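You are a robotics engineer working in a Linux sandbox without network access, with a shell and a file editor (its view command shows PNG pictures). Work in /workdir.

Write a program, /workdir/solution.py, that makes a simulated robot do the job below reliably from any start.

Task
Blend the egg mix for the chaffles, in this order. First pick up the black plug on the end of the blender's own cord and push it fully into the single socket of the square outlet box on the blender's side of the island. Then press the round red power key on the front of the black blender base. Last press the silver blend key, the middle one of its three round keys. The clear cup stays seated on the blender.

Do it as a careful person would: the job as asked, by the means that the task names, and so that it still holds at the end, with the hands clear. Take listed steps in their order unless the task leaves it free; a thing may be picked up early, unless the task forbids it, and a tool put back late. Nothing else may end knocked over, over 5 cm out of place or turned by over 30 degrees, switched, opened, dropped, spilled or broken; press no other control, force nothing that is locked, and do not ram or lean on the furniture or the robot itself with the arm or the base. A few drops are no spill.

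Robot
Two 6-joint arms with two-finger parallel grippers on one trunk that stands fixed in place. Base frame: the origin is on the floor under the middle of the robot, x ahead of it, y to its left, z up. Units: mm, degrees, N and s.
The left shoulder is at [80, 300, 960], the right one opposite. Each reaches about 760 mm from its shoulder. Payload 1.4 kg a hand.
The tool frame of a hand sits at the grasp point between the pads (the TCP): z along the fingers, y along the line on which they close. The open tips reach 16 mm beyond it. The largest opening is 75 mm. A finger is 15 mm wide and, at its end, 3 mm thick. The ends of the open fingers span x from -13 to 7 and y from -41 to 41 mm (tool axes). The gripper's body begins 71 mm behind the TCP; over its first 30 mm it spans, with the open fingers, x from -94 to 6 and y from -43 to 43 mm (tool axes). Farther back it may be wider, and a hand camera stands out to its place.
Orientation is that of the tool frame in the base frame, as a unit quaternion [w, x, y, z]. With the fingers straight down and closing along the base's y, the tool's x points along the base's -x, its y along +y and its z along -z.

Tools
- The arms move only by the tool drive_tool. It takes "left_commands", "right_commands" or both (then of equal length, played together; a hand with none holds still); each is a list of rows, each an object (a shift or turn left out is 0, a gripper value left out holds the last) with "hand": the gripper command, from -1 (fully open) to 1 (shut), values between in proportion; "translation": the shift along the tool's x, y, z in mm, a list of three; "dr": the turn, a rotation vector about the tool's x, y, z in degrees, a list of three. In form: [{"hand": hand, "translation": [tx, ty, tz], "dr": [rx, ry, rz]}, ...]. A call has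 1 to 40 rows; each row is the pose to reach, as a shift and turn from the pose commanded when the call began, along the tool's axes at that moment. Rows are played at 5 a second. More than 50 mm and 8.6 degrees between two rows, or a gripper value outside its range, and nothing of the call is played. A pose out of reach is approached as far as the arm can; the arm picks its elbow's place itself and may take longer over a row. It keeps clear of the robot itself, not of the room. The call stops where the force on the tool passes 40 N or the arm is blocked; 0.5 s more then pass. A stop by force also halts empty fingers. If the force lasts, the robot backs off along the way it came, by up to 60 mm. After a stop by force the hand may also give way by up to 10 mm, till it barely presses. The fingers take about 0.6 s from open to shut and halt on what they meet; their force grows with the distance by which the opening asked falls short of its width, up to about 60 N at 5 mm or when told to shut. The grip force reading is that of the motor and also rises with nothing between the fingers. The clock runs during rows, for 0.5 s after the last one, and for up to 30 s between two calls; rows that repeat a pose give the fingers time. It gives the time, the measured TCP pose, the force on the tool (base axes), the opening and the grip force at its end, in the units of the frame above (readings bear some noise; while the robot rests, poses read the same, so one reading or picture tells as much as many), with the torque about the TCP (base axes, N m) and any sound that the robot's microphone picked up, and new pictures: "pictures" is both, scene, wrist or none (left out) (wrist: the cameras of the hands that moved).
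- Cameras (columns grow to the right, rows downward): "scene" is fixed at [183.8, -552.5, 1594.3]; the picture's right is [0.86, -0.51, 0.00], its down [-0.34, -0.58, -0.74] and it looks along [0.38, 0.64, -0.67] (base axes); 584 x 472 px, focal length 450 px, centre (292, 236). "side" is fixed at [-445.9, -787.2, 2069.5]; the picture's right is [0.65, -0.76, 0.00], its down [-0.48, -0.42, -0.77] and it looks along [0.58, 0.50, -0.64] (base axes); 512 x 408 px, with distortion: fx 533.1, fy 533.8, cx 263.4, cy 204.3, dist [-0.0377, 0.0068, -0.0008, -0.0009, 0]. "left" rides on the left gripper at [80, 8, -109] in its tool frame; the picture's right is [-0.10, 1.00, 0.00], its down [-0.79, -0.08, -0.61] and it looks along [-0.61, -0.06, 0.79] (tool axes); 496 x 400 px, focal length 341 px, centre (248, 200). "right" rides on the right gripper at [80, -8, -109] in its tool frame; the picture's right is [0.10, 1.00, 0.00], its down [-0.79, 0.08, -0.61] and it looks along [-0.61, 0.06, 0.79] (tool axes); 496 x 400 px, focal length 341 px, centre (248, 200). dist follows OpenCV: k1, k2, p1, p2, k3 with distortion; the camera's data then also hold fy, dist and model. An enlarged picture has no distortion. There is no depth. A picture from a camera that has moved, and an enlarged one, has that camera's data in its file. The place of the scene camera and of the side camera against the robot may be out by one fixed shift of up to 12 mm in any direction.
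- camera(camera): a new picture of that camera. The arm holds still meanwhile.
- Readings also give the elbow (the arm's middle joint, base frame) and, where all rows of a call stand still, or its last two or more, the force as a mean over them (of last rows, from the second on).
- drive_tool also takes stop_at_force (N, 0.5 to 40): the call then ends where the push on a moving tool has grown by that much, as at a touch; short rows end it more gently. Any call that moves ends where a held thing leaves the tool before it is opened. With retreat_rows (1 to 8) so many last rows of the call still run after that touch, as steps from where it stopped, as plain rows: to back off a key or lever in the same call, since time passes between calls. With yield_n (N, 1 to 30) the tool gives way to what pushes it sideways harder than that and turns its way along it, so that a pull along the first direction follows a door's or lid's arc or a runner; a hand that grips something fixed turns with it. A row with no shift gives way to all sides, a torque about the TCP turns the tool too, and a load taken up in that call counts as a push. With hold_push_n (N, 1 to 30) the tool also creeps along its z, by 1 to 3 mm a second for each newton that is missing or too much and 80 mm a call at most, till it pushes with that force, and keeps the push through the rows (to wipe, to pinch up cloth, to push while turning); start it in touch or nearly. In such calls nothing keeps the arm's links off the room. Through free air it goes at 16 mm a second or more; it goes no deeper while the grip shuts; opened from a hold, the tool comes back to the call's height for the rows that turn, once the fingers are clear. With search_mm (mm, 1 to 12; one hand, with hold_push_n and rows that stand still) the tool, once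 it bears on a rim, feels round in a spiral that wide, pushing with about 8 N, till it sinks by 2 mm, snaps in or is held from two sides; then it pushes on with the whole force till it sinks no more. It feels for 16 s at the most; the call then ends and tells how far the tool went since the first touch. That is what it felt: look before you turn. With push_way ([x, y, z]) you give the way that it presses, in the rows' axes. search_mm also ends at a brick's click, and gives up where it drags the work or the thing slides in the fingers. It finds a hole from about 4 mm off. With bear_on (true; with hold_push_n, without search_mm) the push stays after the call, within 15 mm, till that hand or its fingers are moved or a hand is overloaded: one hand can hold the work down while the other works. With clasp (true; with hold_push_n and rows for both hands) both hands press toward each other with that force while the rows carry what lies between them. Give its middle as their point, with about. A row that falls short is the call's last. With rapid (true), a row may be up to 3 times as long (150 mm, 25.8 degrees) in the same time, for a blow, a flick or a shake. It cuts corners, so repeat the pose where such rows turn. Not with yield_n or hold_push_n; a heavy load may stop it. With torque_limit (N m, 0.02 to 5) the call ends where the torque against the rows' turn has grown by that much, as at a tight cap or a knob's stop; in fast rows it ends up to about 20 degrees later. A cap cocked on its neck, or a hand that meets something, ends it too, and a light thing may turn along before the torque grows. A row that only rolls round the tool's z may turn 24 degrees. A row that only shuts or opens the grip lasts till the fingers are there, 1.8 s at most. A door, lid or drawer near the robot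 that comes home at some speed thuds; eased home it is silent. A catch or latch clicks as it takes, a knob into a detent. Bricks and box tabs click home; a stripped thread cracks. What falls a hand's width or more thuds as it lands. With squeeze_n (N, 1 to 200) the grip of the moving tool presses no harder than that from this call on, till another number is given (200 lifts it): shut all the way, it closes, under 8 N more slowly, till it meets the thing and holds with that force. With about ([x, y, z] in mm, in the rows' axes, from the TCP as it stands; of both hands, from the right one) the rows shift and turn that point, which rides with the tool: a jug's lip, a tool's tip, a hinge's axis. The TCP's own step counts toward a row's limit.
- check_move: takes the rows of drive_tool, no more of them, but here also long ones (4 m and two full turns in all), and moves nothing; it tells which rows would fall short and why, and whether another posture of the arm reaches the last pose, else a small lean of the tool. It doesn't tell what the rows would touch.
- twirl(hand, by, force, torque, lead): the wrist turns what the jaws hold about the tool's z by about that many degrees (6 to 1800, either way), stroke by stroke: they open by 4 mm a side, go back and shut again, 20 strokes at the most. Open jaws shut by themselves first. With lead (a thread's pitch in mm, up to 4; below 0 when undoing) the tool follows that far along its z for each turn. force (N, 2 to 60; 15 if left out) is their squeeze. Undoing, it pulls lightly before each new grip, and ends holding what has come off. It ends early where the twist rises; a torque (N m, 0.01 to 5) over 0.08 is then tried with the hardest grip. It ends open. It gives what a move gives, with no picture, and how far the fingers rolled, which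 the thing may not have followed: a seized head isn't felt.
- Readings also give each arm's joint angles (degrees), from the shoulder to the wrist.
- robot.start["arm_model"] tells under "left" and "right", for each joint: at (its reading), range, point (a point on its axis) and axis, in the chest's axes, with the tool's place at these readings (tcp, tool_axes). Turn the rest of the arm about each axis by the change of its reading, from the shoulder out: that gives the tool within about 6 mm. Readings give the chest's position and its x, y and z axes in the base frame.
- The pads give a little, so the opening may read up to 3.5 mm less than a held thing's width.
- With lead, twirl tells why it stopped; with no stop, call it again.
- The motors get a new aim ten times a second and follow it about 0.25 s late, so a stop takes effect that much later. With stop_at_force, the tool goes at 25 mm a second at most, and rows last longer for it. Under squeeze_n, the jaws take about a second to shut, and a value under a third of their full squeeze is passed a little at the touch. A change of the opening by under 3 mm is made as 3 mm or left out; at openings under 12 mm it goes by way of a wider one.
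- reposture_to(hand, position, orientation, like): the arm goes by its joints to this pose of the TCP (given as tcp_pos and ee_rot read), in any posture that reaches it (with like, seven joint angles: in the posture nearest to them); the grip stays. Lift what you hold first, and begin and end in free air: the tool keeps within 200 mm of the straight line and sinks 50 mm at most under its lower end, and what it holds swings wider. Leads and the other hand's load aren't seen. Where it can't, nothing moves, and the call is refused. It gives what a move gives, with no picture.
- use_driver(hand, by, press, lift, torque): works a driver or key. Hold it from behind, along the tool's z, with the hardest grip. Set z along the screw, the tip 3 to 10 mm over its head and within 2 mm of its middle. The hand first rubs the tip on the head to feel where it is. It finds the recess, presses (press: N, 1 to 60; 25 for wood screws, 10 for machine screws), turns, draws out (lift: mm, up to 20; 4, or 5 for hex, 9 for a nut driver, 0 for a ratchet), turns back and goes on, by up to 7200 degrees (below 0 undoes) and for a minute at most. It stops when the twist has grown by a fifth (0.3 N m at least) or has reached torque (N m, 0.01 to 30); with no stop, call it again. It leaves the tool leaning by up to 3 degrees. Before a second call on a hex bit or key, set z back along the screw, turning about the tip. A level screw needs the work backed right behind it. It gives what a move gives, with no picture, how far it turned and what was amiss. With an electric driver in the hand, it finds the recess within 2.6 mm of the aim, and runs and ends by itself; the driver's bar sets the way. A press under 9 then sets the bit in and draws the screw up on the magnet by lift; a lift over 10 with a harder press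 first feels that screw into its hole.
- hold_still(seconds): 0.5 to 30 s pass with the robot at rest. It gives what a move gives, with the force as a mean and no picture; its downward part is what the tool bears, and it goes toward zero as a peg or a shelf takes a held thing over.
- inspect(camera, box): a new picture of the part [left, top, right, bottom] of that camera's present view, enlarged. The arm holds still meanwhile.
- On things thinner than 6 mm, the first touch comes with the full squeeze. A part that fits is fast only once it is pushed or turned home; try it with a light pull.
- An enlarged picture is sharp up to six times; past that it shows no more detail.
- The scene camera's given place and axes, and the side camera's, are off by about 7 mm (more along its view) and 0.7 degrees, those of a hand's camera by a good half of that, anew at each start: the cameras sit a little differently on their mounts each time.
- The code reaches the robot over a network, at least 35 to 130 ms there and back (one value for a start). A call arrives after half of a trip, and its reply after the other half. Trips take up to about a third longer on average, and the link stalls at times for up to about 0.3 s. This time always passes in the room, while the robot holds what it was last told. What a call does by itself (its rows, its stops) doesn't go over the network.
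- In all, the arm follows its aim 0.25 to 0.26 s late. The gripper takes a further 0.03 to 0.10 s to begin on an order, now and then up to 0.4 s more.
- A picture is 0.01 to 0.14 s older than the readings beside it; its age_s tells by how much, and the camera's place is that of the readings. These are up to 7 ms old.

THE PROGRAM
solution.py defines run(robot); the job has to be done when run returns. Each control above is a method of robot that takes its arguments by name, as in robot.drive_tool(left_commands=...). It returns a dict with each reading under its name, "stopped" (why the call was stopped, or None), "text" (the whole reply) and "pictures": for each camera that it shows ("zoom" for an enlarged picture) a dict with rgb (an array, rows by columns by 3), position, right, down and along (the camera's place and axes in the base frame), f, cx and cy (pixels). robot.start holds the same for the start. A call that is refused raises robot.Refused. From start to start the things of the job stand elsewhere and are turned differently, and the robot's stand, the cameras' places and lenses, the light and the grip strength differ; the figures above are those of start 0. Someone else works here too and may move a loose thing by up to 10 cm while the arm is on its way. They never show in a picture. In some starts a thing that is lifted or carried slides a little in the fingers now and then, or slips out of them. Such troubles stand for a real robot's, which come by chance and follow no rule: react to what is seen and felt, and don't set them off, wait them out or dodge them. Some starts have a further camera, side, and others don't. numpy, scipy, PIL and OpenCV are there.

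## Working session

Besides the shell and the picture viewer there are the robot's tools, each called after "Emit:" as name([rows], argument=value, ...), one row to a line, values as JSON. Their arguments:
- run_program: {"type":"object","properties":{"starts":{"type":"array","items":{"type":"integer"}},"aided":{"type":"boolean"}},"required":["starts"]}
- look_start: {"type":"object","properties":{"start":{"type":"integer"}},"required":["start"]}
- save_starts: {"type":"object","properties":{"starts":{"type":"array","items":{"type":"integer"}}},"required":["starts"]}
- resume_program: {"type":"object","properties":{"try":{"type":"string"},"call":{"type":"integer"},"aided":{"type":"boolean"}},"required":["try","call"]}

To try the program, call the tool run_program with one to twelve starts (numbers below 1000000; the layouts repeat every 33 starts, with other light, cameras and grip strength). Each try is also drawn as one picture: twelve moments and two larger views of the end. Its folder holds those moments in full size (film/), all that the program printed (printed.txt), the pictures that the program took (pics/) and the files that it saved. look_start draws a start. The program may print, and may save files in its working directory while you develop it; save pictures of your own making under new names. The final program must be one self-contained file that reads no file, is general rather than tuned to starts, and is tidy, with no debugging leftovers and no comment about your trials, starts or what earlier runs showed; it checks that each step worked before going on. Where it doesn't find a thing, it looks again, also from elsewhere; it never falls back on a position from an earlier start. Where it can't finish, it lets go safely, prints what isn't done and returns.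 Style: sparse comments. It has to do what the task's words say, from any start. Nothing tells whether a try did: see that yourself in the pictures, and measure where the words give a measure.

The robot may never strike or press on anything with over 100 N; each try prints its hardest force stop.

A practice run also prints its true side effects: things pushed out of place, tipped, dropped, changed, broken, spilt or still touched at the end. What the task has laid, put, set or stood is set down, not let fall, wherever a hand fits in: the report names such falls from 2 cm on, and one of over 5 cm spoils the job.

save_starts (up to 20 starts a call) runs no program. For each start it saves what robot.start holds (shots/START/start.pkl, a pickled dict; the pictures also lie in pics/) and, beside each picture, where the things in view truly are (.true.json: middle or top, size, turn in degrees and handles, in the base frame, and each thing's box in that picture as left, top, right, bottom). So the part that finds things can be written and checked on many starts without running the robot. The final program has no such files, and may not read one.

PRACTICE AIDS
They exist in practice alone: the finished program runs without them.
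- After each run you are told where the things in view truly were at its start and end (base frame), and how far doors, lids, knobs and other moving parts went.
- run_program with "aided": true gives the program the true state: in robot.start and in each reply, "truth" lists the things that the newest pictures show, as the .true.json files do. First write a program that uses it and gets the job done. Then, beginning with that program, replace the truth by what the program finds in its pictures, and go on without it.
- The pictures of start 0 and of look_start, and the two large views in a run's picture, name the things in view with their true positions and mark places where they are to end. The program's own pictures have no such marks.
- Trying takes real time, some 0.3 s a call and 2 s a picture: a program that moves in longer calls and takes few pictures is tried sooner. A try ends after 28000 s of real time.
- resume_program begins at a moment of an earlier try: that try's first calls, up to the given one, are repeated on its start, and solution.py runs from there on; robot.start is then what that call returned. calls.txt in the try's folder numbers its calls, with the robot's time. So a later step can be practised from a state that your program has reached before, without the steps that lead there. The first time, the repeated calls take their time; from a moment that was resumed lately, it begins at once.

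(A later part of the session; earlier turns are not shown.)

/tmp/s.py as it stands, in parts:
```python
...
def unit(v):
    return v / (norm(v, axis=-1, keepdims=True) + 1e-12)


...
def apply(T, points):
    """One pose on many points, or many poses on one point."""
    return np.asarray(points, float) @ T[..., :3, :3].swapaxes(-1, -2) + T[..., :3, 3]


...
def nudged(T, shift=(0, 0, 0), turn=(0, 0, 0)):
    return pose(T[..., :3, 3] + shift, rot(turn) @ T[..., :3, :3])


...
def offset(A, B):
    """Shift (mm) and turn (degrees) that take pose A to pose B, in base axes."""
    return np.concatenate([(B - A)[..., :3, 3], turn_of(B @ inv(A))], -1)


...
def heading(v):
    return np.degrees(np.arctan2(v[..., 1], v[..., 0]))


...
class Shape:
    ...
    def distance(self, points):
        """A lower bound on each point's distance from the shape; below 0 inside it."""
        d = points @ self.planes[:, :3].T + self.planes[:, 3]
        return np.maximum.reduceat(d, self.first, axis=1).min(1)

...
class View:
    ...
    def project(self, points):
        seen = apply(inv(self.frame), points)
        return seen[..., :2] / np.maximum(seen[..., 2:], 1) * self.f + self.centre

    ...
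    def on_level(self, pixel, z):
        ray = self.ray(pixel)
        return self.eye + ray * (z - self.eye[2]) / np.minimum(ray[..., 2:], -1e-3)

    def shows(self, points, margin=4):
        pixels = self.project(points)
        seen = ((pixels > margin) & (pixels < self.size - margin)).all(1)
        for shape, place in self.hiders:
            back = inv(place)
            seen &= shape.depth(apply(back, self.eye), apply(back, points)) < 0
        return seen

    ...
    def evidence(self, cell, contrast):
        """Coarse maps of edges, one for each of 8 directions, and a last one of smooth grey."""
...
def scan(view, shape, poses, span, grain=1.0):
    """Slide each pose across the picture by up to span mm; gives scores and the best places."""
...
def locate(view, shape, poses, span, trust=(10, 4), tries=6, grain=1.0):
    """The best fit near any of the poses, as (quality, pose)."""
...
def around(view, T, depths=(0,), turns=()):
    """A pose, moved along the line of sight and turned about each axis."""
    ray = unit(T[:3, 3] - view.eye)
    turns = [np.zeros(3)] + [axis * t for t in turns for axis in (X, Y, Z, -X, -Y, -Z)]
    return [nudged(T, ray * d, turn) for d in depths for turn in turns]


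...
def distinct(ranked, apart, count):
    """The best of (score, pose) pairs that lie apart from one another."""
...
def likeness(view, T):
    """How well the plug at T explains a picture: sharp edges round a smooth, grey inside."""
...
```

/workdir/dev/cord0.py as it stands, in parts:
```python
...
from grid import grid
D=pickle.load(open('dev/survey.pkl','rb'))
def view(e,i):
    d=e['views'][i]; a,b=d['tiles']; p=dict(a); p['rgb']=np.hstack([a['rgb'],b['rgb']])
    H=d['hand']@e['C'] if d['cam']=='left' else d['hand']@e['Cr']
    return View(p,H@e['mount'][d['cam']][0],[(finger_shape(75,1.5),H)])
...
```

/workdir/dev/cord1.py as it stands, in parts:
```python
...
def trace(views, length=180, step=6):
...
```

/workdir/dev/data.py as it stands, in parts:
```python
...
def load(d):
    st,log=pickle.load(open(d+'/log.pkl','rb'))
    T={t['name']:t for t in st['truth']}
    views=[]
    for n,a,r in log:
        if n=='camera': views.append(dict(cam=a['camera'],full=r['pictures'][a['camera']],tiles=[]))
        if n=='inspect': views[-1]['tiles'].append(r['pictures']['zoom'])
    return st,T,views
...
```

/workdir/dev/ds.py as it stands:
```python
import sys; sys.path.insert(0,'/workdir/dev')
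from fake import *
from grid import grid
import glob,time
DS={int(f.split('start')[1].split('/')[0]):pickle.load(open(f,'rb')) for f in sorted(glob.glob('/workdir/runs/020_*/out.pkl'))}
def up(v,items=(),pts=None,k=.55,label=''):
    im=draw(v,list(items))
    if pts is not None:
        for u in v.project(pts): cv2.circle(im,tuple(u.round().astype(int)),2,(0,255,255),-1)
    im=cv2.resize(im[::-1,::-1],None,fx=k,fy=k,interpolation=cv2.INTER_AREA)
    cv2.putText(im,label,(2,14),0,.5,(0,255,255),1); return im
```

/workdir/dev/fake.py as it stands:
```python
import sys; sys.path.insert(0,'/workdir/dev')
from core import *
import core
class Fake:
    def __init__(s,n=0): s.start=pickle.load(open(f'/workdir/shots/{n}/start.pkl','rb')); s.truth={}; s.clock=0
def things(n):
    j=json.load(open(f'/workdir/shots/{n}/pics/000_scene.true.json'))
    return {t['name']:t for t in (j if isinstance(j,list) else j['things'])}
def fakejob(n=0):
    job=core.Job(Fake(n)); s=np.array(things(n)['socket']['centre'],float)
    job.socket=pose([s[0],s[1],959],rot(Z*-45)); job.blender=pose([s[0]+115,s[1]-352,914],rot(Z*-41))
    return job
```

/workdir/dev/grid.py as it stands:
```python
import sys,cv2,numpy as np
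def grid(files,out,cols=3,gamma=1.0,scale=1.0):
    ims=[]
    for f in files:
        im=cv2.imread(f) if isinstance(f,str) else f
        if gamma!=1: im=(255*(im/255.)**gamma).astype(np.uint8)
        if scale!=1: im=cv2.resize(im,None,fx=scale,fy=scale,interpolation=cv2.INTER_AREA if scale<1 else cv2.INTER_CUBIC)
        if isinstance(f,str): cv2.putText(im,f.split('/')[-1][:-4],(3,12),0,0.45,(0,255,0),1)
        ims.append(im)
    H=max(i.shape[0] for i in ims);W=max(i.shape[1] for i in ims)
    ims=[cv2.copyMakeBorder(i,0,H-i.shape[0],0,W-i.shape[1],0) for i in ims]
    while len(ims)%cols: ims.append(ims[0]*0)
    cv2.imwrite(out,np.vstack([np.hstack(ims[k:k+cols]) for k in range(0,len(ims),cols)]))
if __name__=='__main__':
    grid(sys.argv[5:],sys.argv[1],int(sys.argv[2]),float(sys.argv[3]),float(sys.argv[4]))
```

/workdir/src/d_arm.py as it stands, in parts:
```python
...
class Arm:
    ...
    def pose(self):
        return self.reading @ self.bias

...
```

View /workdir/view/a.png

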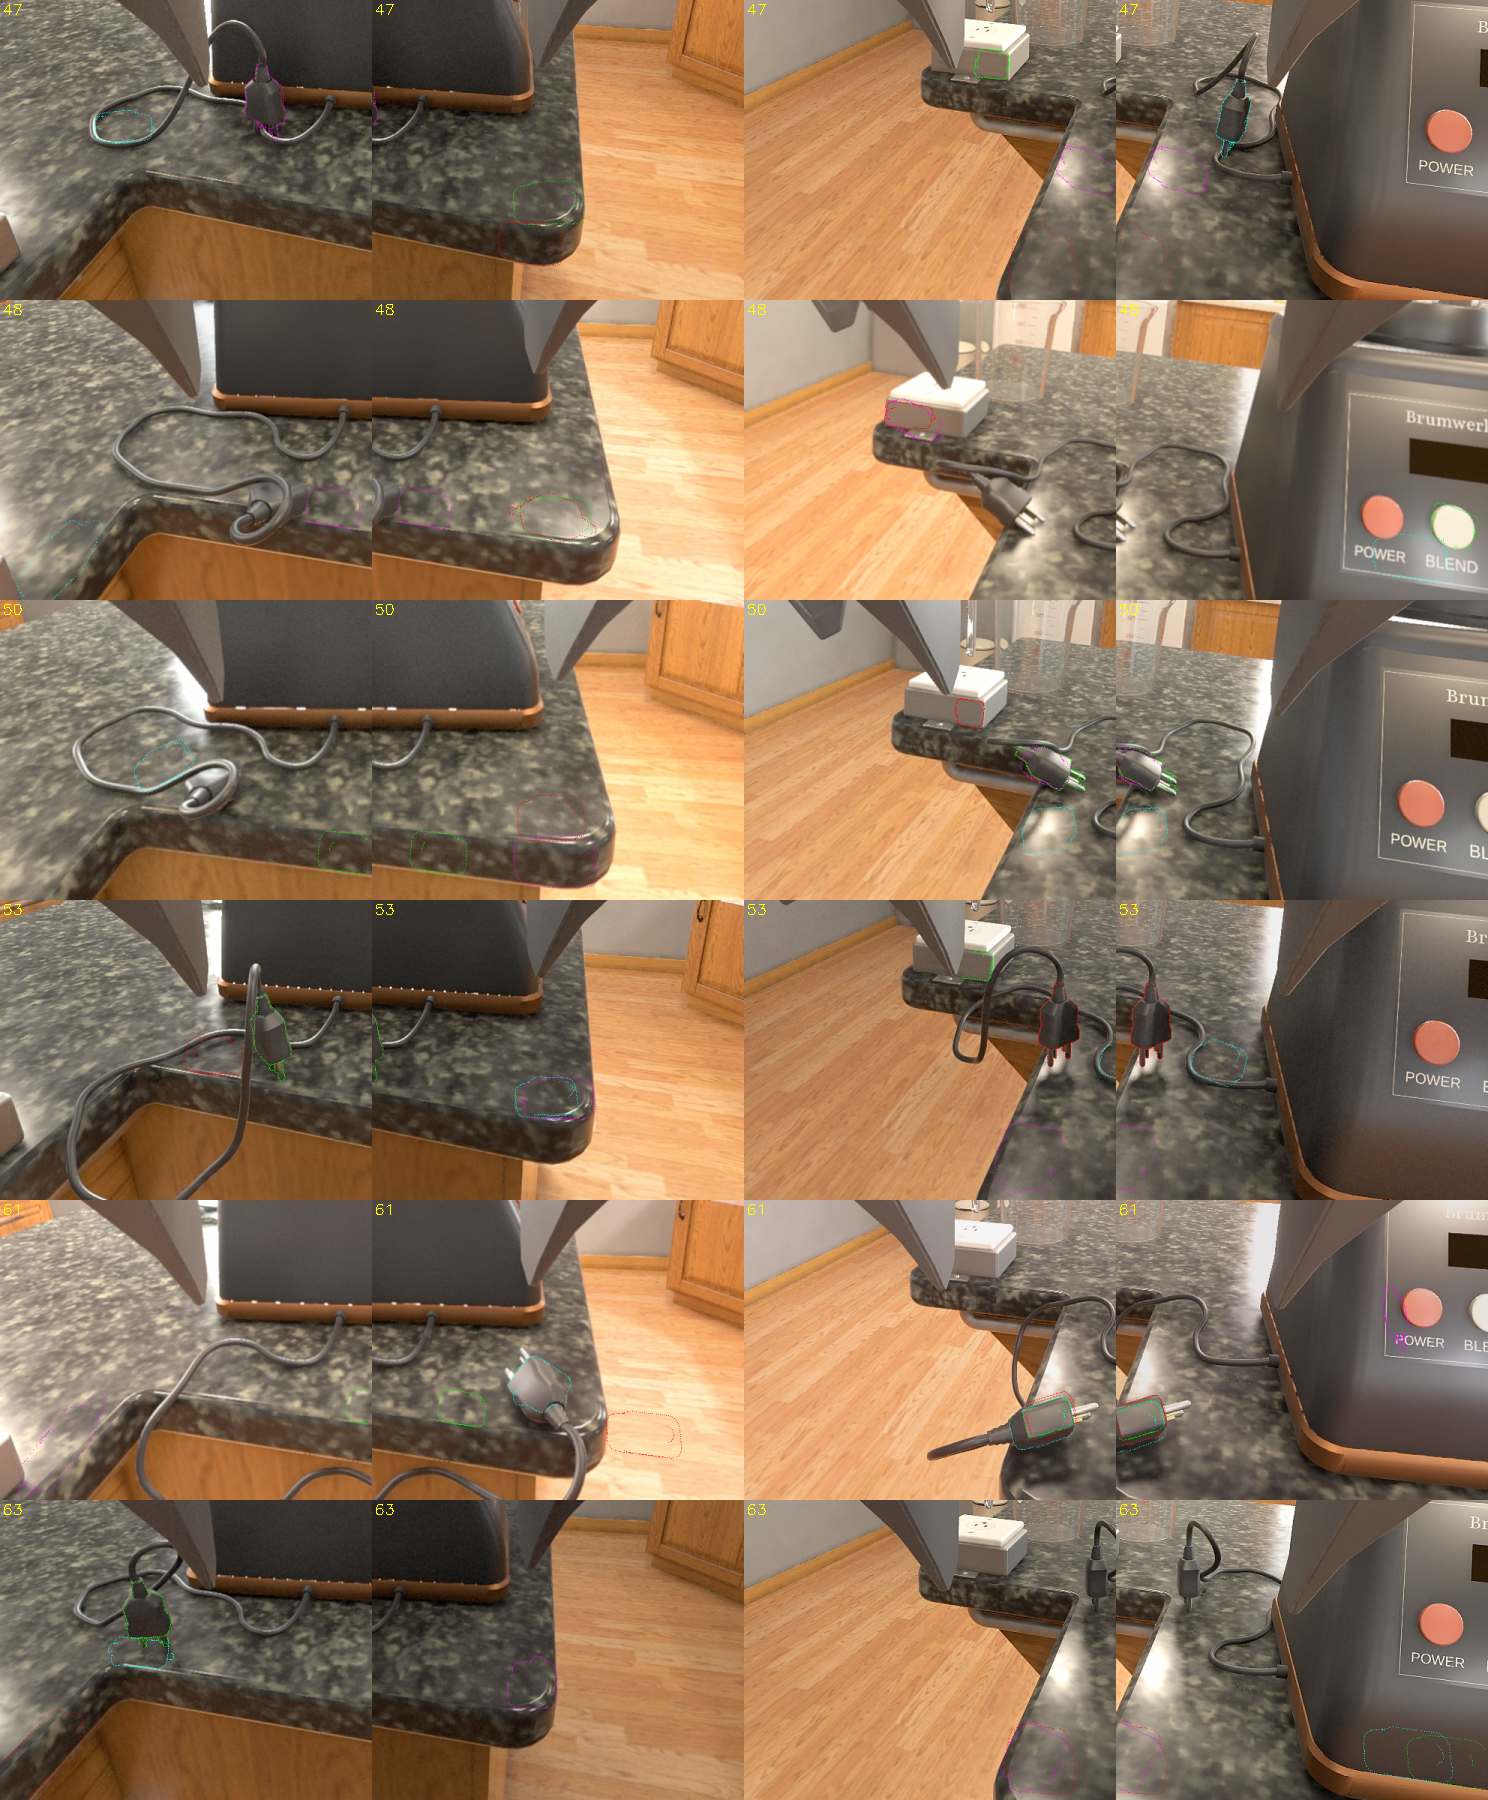

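```bash
cd /workdir/dev; cat > t4.py <<'E'
from ds import *
def resting_poses(full):
    turns=[rot(Z*t) for t in range(0,180,15)]
    for lean in (23,45,68,92):
        count=int(24*np.sin(np.radians(lean))**.5)
        for spin in ((0,45,90,135) if full else (0,90) if lean>90 else (0,)):
            turns+=[rot(Z*t)@rot(X*lean)@rot(Z*spin) for t in np.arange(count)*360/count]
    R=np.array(turns); at=-R@PLUG.middle; at[:,2]=-(R[:,2]@PLUG.corners.T).min(1)
    return pose(at,R)
def side_on(view,T): return norm(np.cross(T[...,:3,2],unit(T[...,:3,3]-view.eye)),axis=-1)
def guesses(view,middle,blender,resting,grain=1.0):
    ranked=[]; pitch=36*view.f/norm(middle-view.eye)
    for pixel in itertools.product(*(np.arange(pitch/2,n,pitch) for n in view.size)):
        place=view.on_level(pixel,WORKTOP+25)
        if norm(place-middle)<260 and BLENDER.distance(apply(inv(blender),[place]))[0]>-15:
            poses=nudged(resting,place-Z*25); poses=poses[side_on(view,poses)>0.6]
            ranked+=sorted(zip(*scan(view,PLUG,poses,19,grain)),key=lambda r:-r[0])[:3]
    found=[]
    for score,T in sorted(ranked,key=lambda r:-r[0])[:16]:
        S=fit([view],PLUG,T,(15,8))[0]
        if side_on(view,S)>.5: found.append((likeness(view,S),S,score))
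    return found
if __name__=='__main__':
  full,grain=int(sys.argv[1]),float(sys.argv[2]); resting=resting_poses(full); print(len(resting)); G={}
  for n,e in DS.items():
    c=np.array(e['truth']['blender plug']['centre'],float); out=[]; G[n]=[]
    for d in e['views'][:4]:
        t0=time.time(); vs=[fat(t) for t in d['tiles']]; v=min(vs,key=lambda v:abs(v.project(c)[0]-248))
        g=guesses(v,e['middle'],e['blender'],resting,grain); sc={id(x[1]):x[2] for x in g}; G[n].append(g)
        g=distinct([x[:2] for x in g],25,3)
        off=[norm(np.cross(apply(T,Z*14.5)-c,unit(c-v.eye))) for s,T in g]
        out.append(f"{d['side'][0]}{heading(c-v.eye):.0f}: "+' '.join(('*' if o<22 else '')+'%.0f/%.0f'%(100*s,100*sc[id(T)]) for (s,T),o in zip(g,off)))
    print(n,' | '.join(out),'%.1f'%(time.time()-t0),flush=True)
  pickle.dump(G,open(f'/tmp/g{full}_{grain}.pkl','wb'))
E
python t4.py 0 1 > /tmp/a.txt & python t4.py 1 1.5 > /tmp/b.txt; wait; cat /tmp/a.txt /tmp/b.txt
```

```text
116
33 l-20: *67/46 58/39 54/36 | r53: *82/53 51/37 45/37 | l-56: *68/40 52/38 50/39 | r33: *84/46 54/35 48/36 1.5
35 l-24: *68/46 51/37 51/35 | r47: *68/38 54/38 50/34 | l-57: *75/48 62/42 56/39 | r26: *76/42 60/37 46/38 1.9
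36 l-37: *77/42 58/35 53/36 | r48: *79/42 53/37 52/38 | l-69: *77/36 64/37 58/38 | r22: *67/49 *63/37 58/39 1.3
37 l-21: *80/39 47/34 46/33 | r49: *74/47 58/33 55/33 | l-59: *75/41 63/41 55/41 | l10: *73/50 56/39 56/41 1.8
46 l-21: *72/42 68/44 59/39 | r50: *67/44 49/36 45/37 | l-46: 58/38 *57/35 *57/36 | r30: *77/54 50/35 45/36 1.4
47 l-18: *65/37 *61/38 60/38 | r45: *62/38 47/36 42/33 | l-48: *75/48 65/41 64/44 | r27: 52/39 52/35 47/36 1.3
48 l-20: 54/35 54/33 53/35 | r58: 59/41 57/40 57/38 | l-51: 59/38 58/38 56/41 | r35: 68/37 50/35 50/32 1.7
50 l-14: 61/35 61/38 60/37 | r54: *74/43 55/33 53/31 | l-41: 50/37 50/36 48/37 | r35: *69/36 66/36 63/40 1.4
51 l-44: *82/46 63/39 *60/41 | r58: *85/47 *63/42 60/35 | l-77: *86/44 66/36 65/40 | r27: *79/42 *62/37 58/38 1.3
53 l-20: *62/41 62/38 58/40 | r54: *81/49 52/33 51/36 | l-57: *49/30 39/31 37/34 | r34: *78/46 57/34 53/35 1.5
61 l-47: *68/42 60/35 58/35 | r56: *70/40 *64/39 57/38 | l-69: *60/33 *59/38 47/37 | r24: *61/34 52/33 47/33 1.5
63 l-4: *80/46 56/35 53/36 | r52: *63/35 54/34 52/37 | l-34: 64/38 64/39 61/39 | r36: 78/45 67/40 54/37 1.9
336
33 l-20: *67/48 59/45 52/44 | r53: *82/54 55/45 52/42 | l-56: *66/44 60/46 58/46 | r33: *84/51 *66/47 54/43 1.6
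35 l-24: *67/49 60/42 53/42 | r47: *63/38 55/41 48/39 | l-57: *76/51 62/42 61/43 | r26: *76/47 53/42 51/41 1.8
36 l-37: *77/47 63/40 60/42 | r48: *79/50 52/46 50/44 | l-69: *76/45 60/38 59/42 | r22: *67/51 *62/42 59/44 1.6
37 l-21: *80/47 52/42 0/47 | r49: *74/47 61/39 56/39 | l-59: *76/52 57/43 57/44 | l10: *73/50 65/44 58/41 2.1
46 l-21: *75/43 68/45 60/44 | r50: *67/48 58/43 51/44 | l-46: *60/39 59/40 58/41 | r30: *77/54 53/38 45/39 1.9
47 l-18: *69/42 61/42 59/45 | r45: *63/42 50/40 50/43 | l-48: *75/48 67/43 64/44 | r27: *61/41 53/43 52/44 1.4
48 l-20: 57/38 55/40 53/42 | r58: 59/44 58/37 57/40 | l-51: 57/39 56/41 56/40 | r35: 68/43 63/44 58/39 1.8
50 l-14: 64/40 61/42 59/40 | r54: *74/46 *60/44 *59/47 | l-41: *50/37 *48/37 47/37 | r35: 66/44 63/46 *63/42 2.6
51 l-44: *81/58 64/45 *60/45 | r58: *85/45 *63/46 *58/45 | l-77: *86/51 67/46 59/40 | r27: *79/40 *62/40 60/42 2.1
53 l-20: *67/44 *62/43 56/42 | r54: *81/49 62/38 55/39 | l-57: *49/36 45/36 39/36 | r34: *78/49 58/41 56/41 1.7
61 l-47: *72/51 61/44 60/43 | r56: *77/49 *68/48 *61/42 | l-69: *69/40 *63/43 54/40 | r24: *72/43 *61/41 *58/41 1.9
63 l-4: *80/47 60/41 60/42 | r52: 57/45 54/45 49/40 | l-34: *70/42 65/44 61/43 | r36: 78/52 67/41 55/43 2.2
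```

```bash
cd /workdir; python - <<'E'
import pickle
K=pickle.load(open('runs/019_start12/kept.pkl','rb')); last=None; i=0
for k in K:
    if k['tag']=='tile': continue
    t=k['truth']; cur=[t[n]['centre'] for n in ('blender base','power key') if n in t]
    if cur!=last: print(i,k['tag'][:20],cur)
    last=cur; i+=1
E
cat runs/019_start12/printed.txt; ls runs/019_start12
```

```text
0 guess left 0.78 0.85 [[669.0, -3.0, 1020.0], [585.0, -51.0, 1016.0]]
45 see right 0.74 0.43  [[655.0, 11.0, 1020.0], [568.0, -32.0, 1016.0]]
46 see left 0.92 0.92 o [[629.0, 34.0, 1020.0], [540.0, -5.0, 1016.0]]
Not done: the plug did not go home
calls.txt
dbg.txt
film
film.png
kept.pkl
pics
printed.txt
shots.png
solution.py
```

View /workdir/runs/019_start12/film.png

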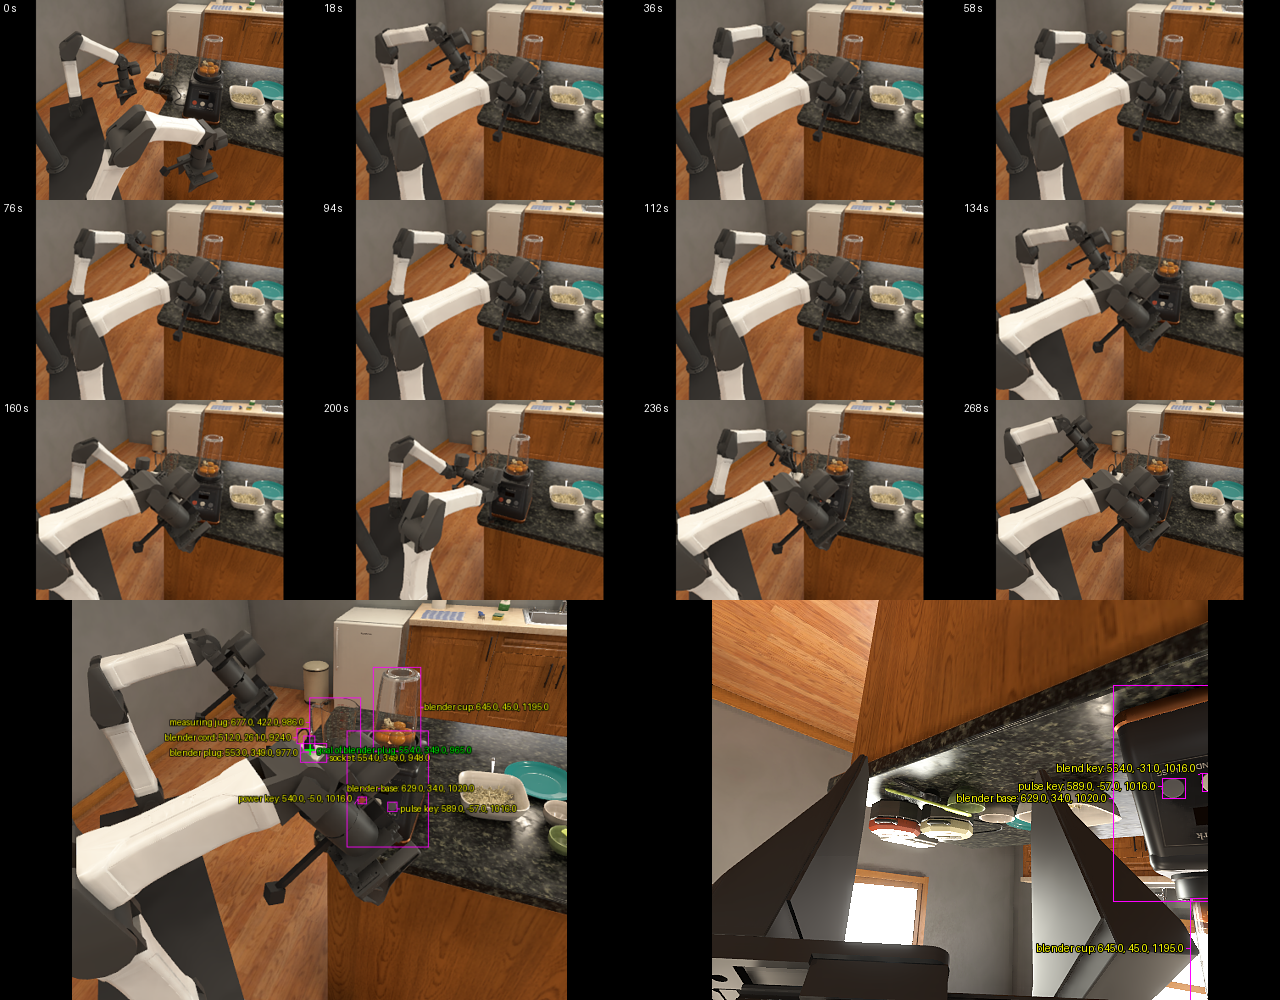

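```bash
cd /workdir; python - <<'E'
import cv2,numpy as np,glob
im=cv2.imread('runs/019_start12/shots.png'); h=248;w=308
t=[im[(i//6)*h:(i//6+1)*h,(i%6)*w:(i%6+1)*w] for i in (38,39,40,44,45,46,47,50,51,52,56,62)]
cv2.imwrite('view/a.png',np.vstack([np.hstack(t[:6]),np.hstack(t[6:])]))
E
grep -n '' runs/019_start12/calls.txt | sed -n '128,150p' | cut -c1-150
```

```text
128:128 173.2 s inspect
129:129 174.8 s drive_tool
130:130 175.8 s drive_tool
131:131 176.9 s drive_tool
132:132 177.1 s inspect
133:133 179.1 s drive_tool
134:134 180.5 s drive_tool
135:135 182.9 s drive_tool
136:136 187.4 s drive_tool
137:137 188.4 s drive_tool
138:138 189.5 s drive_tool
139:139 189.7 s inspect
140:140 192.1 s drive_tool
141:141 192.2 s inspect
142:142 194.6 s drive_tool
143:143 194.7 s inspect
144:144 196.4 s drive_tool
145:145 196.5 s inspect
146:146 197.9 s drive_tool
147:147 198.9 s drive_tool
148:148 199.2 s inspect
149:149 200.4 s drive_tool
150:150 201.4 s drive_tool
```

View /workdir/view/a.png

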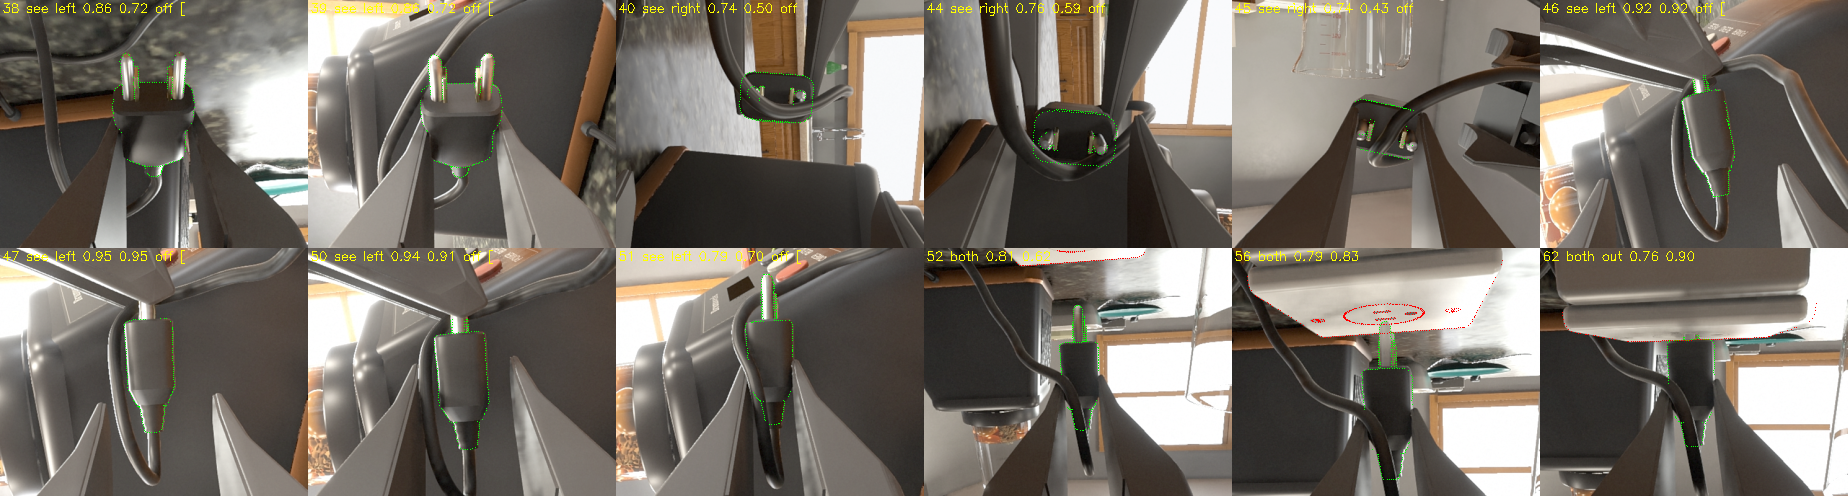

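```bash
cd /workdir/dev; cat > t5.py <<'E'
from t4 import *
import cord1
from cord1 import trace
G=pickle.load(open('/tmp/g1_1.5.pkl','rb')); resting=resting_poses(1); ims=[]; OUT={}
for n,e in DS.items():
    c=np.array(e['truth']['blender plug']['centre'],float); t=e['truth']['blender plug']
    vs=[fat(d['wide']) for d in e['views'][:2]]
    cands=[]
    for v in vs:
        poses=nudged(resting,[c[0],c[1],WORKTOP]); poses=poses[side_on(v,poses)>.6]
        sc,P=scan(v,PLUG,poses,25,1.5)
        for i in np.argsort(-sc)[:6]:
            T=fit([v],PLUG,P[i],(15,8))[0]; cands.append((likeness(v,T),T,v))
    s,T,v0=max(cands,key=lambda c:c[0])
    own=[T if v is v0 else locate(v,PLUG,around(v,T,(-20,0,20),(5,)),28,(10,4),grain=1.0)[1] for v in vs]
    T,own=fit(vs,PLUG,T,(30,15),[(7,2.5)]*2,own,blur=(1.2,.7,.4))
    t0=time.time(); s,path=trace(list(zip(vs,own))); side=apply(T,path[5])-apply(T,Z*path[5,2])
    print(n,'like',[round(float(likeness(v,S)),2) for v,S in zip(vs,own)],'err',apply(T,Z*14.5)-c,'apart',offset(*own),'cord %.2f'%s,path[5],'az %.0f'%heading(side),'hook',(t['yaw']+360)%360-180)
    OUT[n]=(T,own,path)
    for v,S in zip(vs,own): ims.append(up(v,[(PLUG,S)],apply(S,path),k=.6,label=str(n)))
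grid(ims,'../view/a.png',6); pickle.dump(OUT,open('/tmp/own.pkl','wb'))
E
sed -i "s#open('dev/survey.pkl'#open('/workdir/dev/survey.pkl'#" cord0.py; python t5.py
```

```text
33 like [0.67, 0.87] err [1.6 8.1 0.4] apart [-0.7 -0.1 -5.1  1.9 -0.1 -2.4] cord 0.47 [ 9.1 -1.8 75.1] az 160 hook 168.0
35 like [0.72, 0.82] err [-1.4 -1.5  0.6] apart [  8.2  25.  -10.1   1.3   0.3   1.7] cord 0.45 [10.1 -0.7 74.6] az 53 hook 58.0
36 like [0.8, 0.84] err [-1.1 -1.4  3.8] apart [ 1.8 15.9 -3.7  0.8  1.1  1.6] cord 0.34 [-7.5 -0.3 74.7] az -61 hook -64.0
37 like [0.84, 0.74] err [15.  -0.9 -2.7] apart [-0.6  7.8 14.3  6.4 -0.1 -1.7] cord 0.43 [ 6.5  0.9 76. ] az 118 hook 112.0
46 like [0.8, 0.81] err [1.4 0.7 2.4] apart [ 5.7  8.8 -1.5  1.7 -0.8  0.6] cord 0.47 [ 9.  -2.4 75.1] az 135 hook 149.0
47 like [0.75, 0.75] err [1.3 4.4 0. ] apart [ 4.4 22.7 -4.2  3.3 -1.3  2.2] cord 0.36 [ 7.3  0.4 75.2] az 35 hook 33.0
48 like [0.43, 0.79] err [  4.4  -7.5 -12.5] apart [ -6.8   5.1 -15.5   1.1  -1.7  -5.7] cord 0.23 [ 2.2 -6.1 75.9] az 168 hook -147.0
50 like [0.58, 0.85] err [14.9 -4.3 -4.9] apart [-11.3  -8.7  10.4   5.9  -0.6   3.6] cord 0.31 [-10.7  -9.2  73.5] az 64 hook -127.0
51 like [0.83, 0.85] err [ 1.4 -0.2  2.9] apart [ 3.4 -5.4  1.3  0.5 -0.4  2. ] cord 0.30 [-2.9  4.8 76.5] az 91 hook -51.0
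53 like [0.71, 0.87] err [ 5.8 -0.9 -3.4] apart [-13.9  18.8   7.4   1.1   2.3   6. ] cord 0.40 [-7.3  8.5 73.3] az 136 hook -171.0
61 like [0.73, 0.79] err [-2.   2.5  4.7] apart [ 5.9  2.9  3.7  0.3 -0.3  3.2] cord 0.31 [ 6.8 -1.7 77.1] az -108 hook 71.0
63 like [0.83, 0.85] err [ 8.  22.6 -6.6] apart [-10.3  20.9  -0.2  -0.3   0.8  -2.3] cord 0.32 [-9.3 -2.2 74.9] az -102 hook -118.0
```

View /workdir/view/a.png

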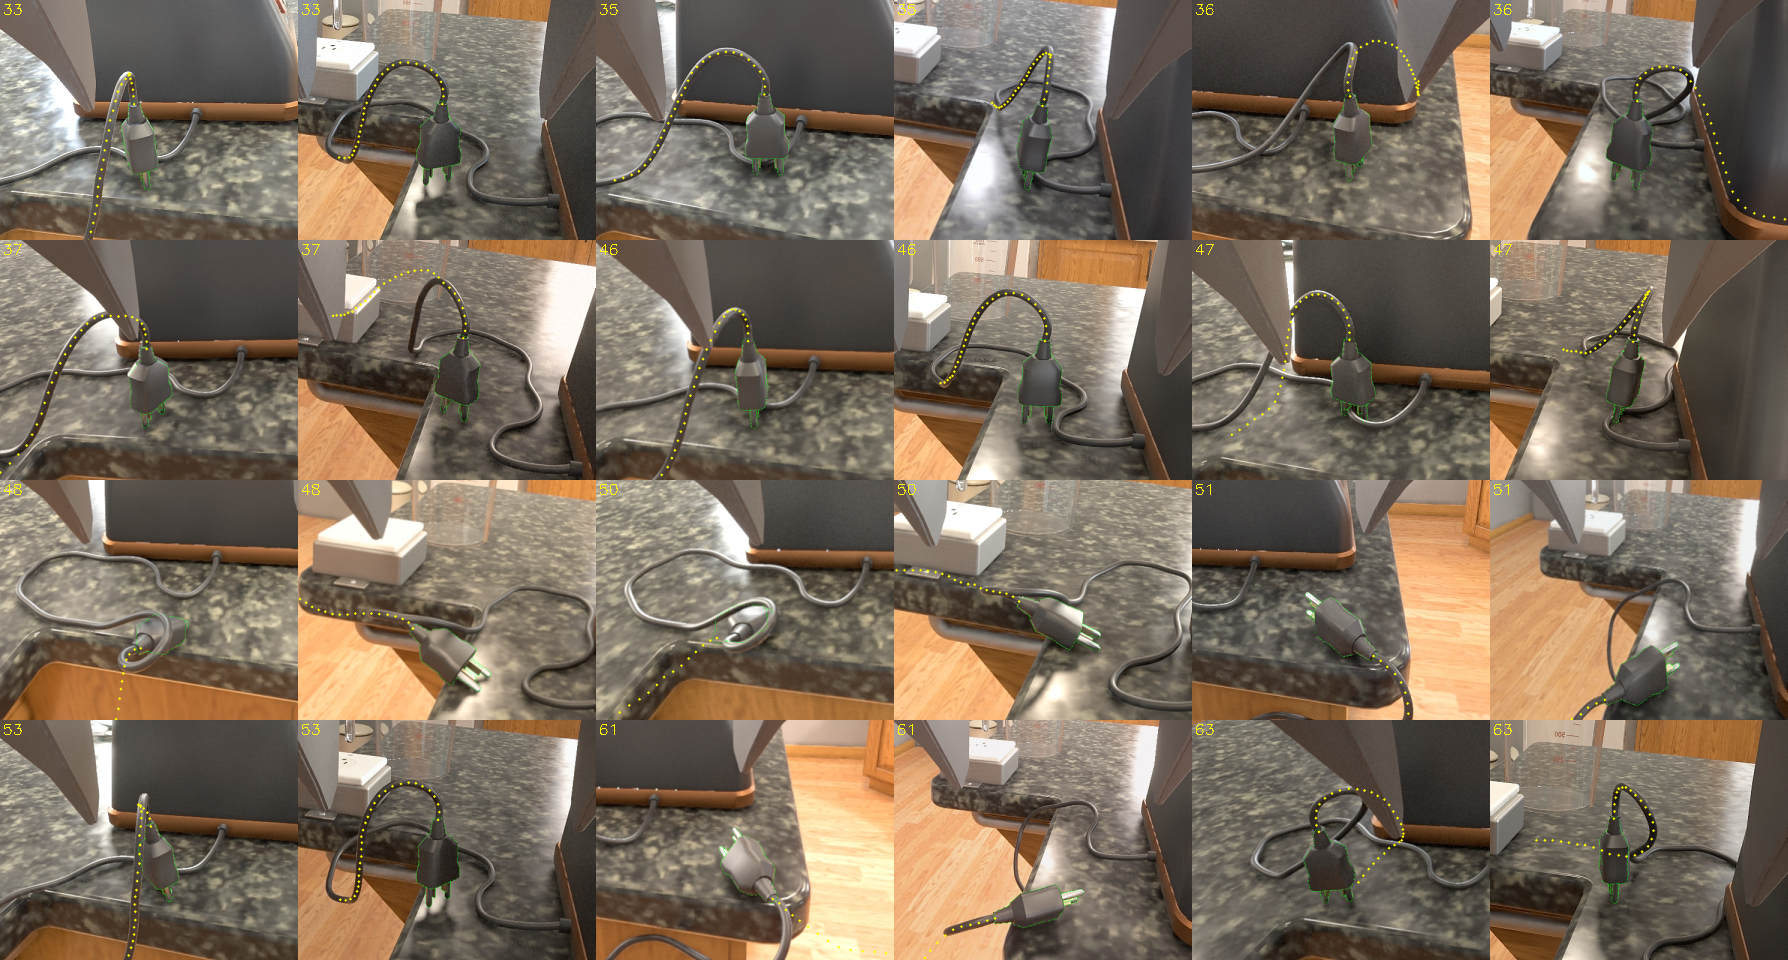

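```bash
cd /workdir/dev; cat > t6.py <<'E'
from ds import *
def cord_evidence(view, points, ways):
    """How much a picture looks like the cord at these points, running these ways."""
    maps = view.evidence(1, PLUG.contrast)
    sideways = np.cross(ways, unit(points - view.eye))
    pixels = view.project(points)
    across = view.project(points + unit(sideways)) - pixels
    kind = np.round(np.arctan2(across[:, 1], across[:, 0]) * 8 / np.pi).astype(int) % 8
    shifts = np.array([0, -1.3, 1.3])[:, None] + np.array([-3, 3, 0])[:, None, None]
    u, v = np.moveaxis(np.clip((pixels + across * shifts[..., None]).round().astype(int), 0, view.size - 1), -1, 0)
    a, b = maps[kind, v[:2], u[:2]] / 100
    strength = ((a + b + 2*np.minimum(a, b)) / 4 + W * maps[8, v[2], u[2]] / 100 - np.array([0, .04, .04])[:, None]).max(0)
    sure = view.shows(points) * np.minimum(1, 1.5*norm(sideways, axis=1))
    return U + (strength - U) * sure
W,U,CB,CC,MIN=[float(x) for x in sys.argv[1:6]]
def trace(views, count=28, step=6):
    bends = np.array([(x, y, 0) for x in range(-24, 25, 6) for y in range(-24, 25, 6) if np.hypot(x, y) < 26])
    change = norm(bends - bends[:, None], axis=2)
    cost = CB * (norm(bends, axis=1) / 24) ** 2 + CC * (change / 6) ** 2
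    options = np.argsort(change, 1)[:, :13]
    turns = rot(bends)
    paths, axes, scores, last = np.array([[[0,0,48,0.]]]), np.eye(3)[None], np.zeros(1), np.array([len(bends) // 2])
    for _ in range(count):
        parent, bend = np.repeat(np.arange(len(paths)), 13), options[last].ravel()
        axes = axes[parent] @ turns[bend]
        ways = axes[:, :, 2]
        ends = paths[parent, -1, :3] + step * ways
        seen = [np.mean([cord_evidence(v, apply(T, ends - ways * b), ways @ T[:3, :3].T) for b in (1, 4)], 0) for v, T in views]
        gain = (1-MIN)*np.mean(seen, 0) + MIN*np.min(seen, 0)
        scores = scores[parent] + gain - cost[last[parent], bend]
        order = np.argsort(-scores)
        first = np.unique(np.c_[ends / 2.5, ways * 5][order].round(), axis=0, return_index=True)[1]
        best = order[np.sort(first)[:500]]
        paths = np.concatenate([paths[parent[best]], np.c_[ends, gain][best, None]], 1)
        axes, scores, last = axes[best], scores[best], bend[best]
    return scores[0] / count, paths[0]
OUT=pickle.load(open('/tmp/own.pkl','rb')); ims=[]
for n,e in DS.items():
    t=e['truth']['blender plug']; vs=[fat(d['wide']) for d in e['views'][:2]]; T,own,_=OUT[n]
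    t0=time.time(); s,path=trace(list(zip(vs,own))); g=path[:,3]; path=path[:,:3]
    print(n,'%.2f'%s,path[5],path[8],''.join(str(int(np.clip(x*10,0,9))) for x in g),'%.1f'%(time.time()-t0))
    for v,S in zip(vs,own): ims.append(up(v,[],apply(S,path),k=.45,label=str(n)))
grid(ims,'../view/a.png',8)
E
python t6.py 0.3 0.25 0.03 0.02 0.5
```

```text
33 0.53 [11.  -0.6 74.3] [25.9 -8.9 78.3] 05574333576577676546645502566 1.4
35 0.50 [ 9.5 -0.6 75.3] [25.6 -1.6 82.5] 06633444333455666654555666664 1.4
36 0.43 [-9.9 -0.6 74.9] [-25.2  -8.2  78.4] 04336644334636765662234344443 1.8
37 0.51 [ 7.8  0.5 76.1] [22.5 -4.9 84.3] 02444333345456777666666654544 1.4
46 0.54 [ 9.4 -1.8 75.2] [25.2 -6.5 81.7] 05643434465533575667566666654 1.4
47 0.43 [10.8 -1.  74. ] [28.1  0.3 77.7] 04676665423453443322234446665 1.4
48 0.38 [ 8.1  0.6 75. ] [23.   8.7 75.4] 02221154354444443435555433433 1.3
50 0.39 [14.2  6.  72.1] [31.5  7.5 76.2] 03222342224454224454345555544 1.3
51 0.33 [-9.9  1.2 74.8] [-27.1  -0.7  78.6] 04363343332333433333332322222 1.4
53 0.54 [-10.1   3.5  75.1] [-25.3  10.7  79.3] 03244334555786786665568755653 1.3
61 0.38 [-10.8   1.7  74. ] [-27.9   3.2  78.8] 03365665223343333323323345444 1.3
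63 0.45 [-7.5 -2.8 75.2] [-22.8 -10.6  75.2] 04556546633334765677422234354 1.4
```

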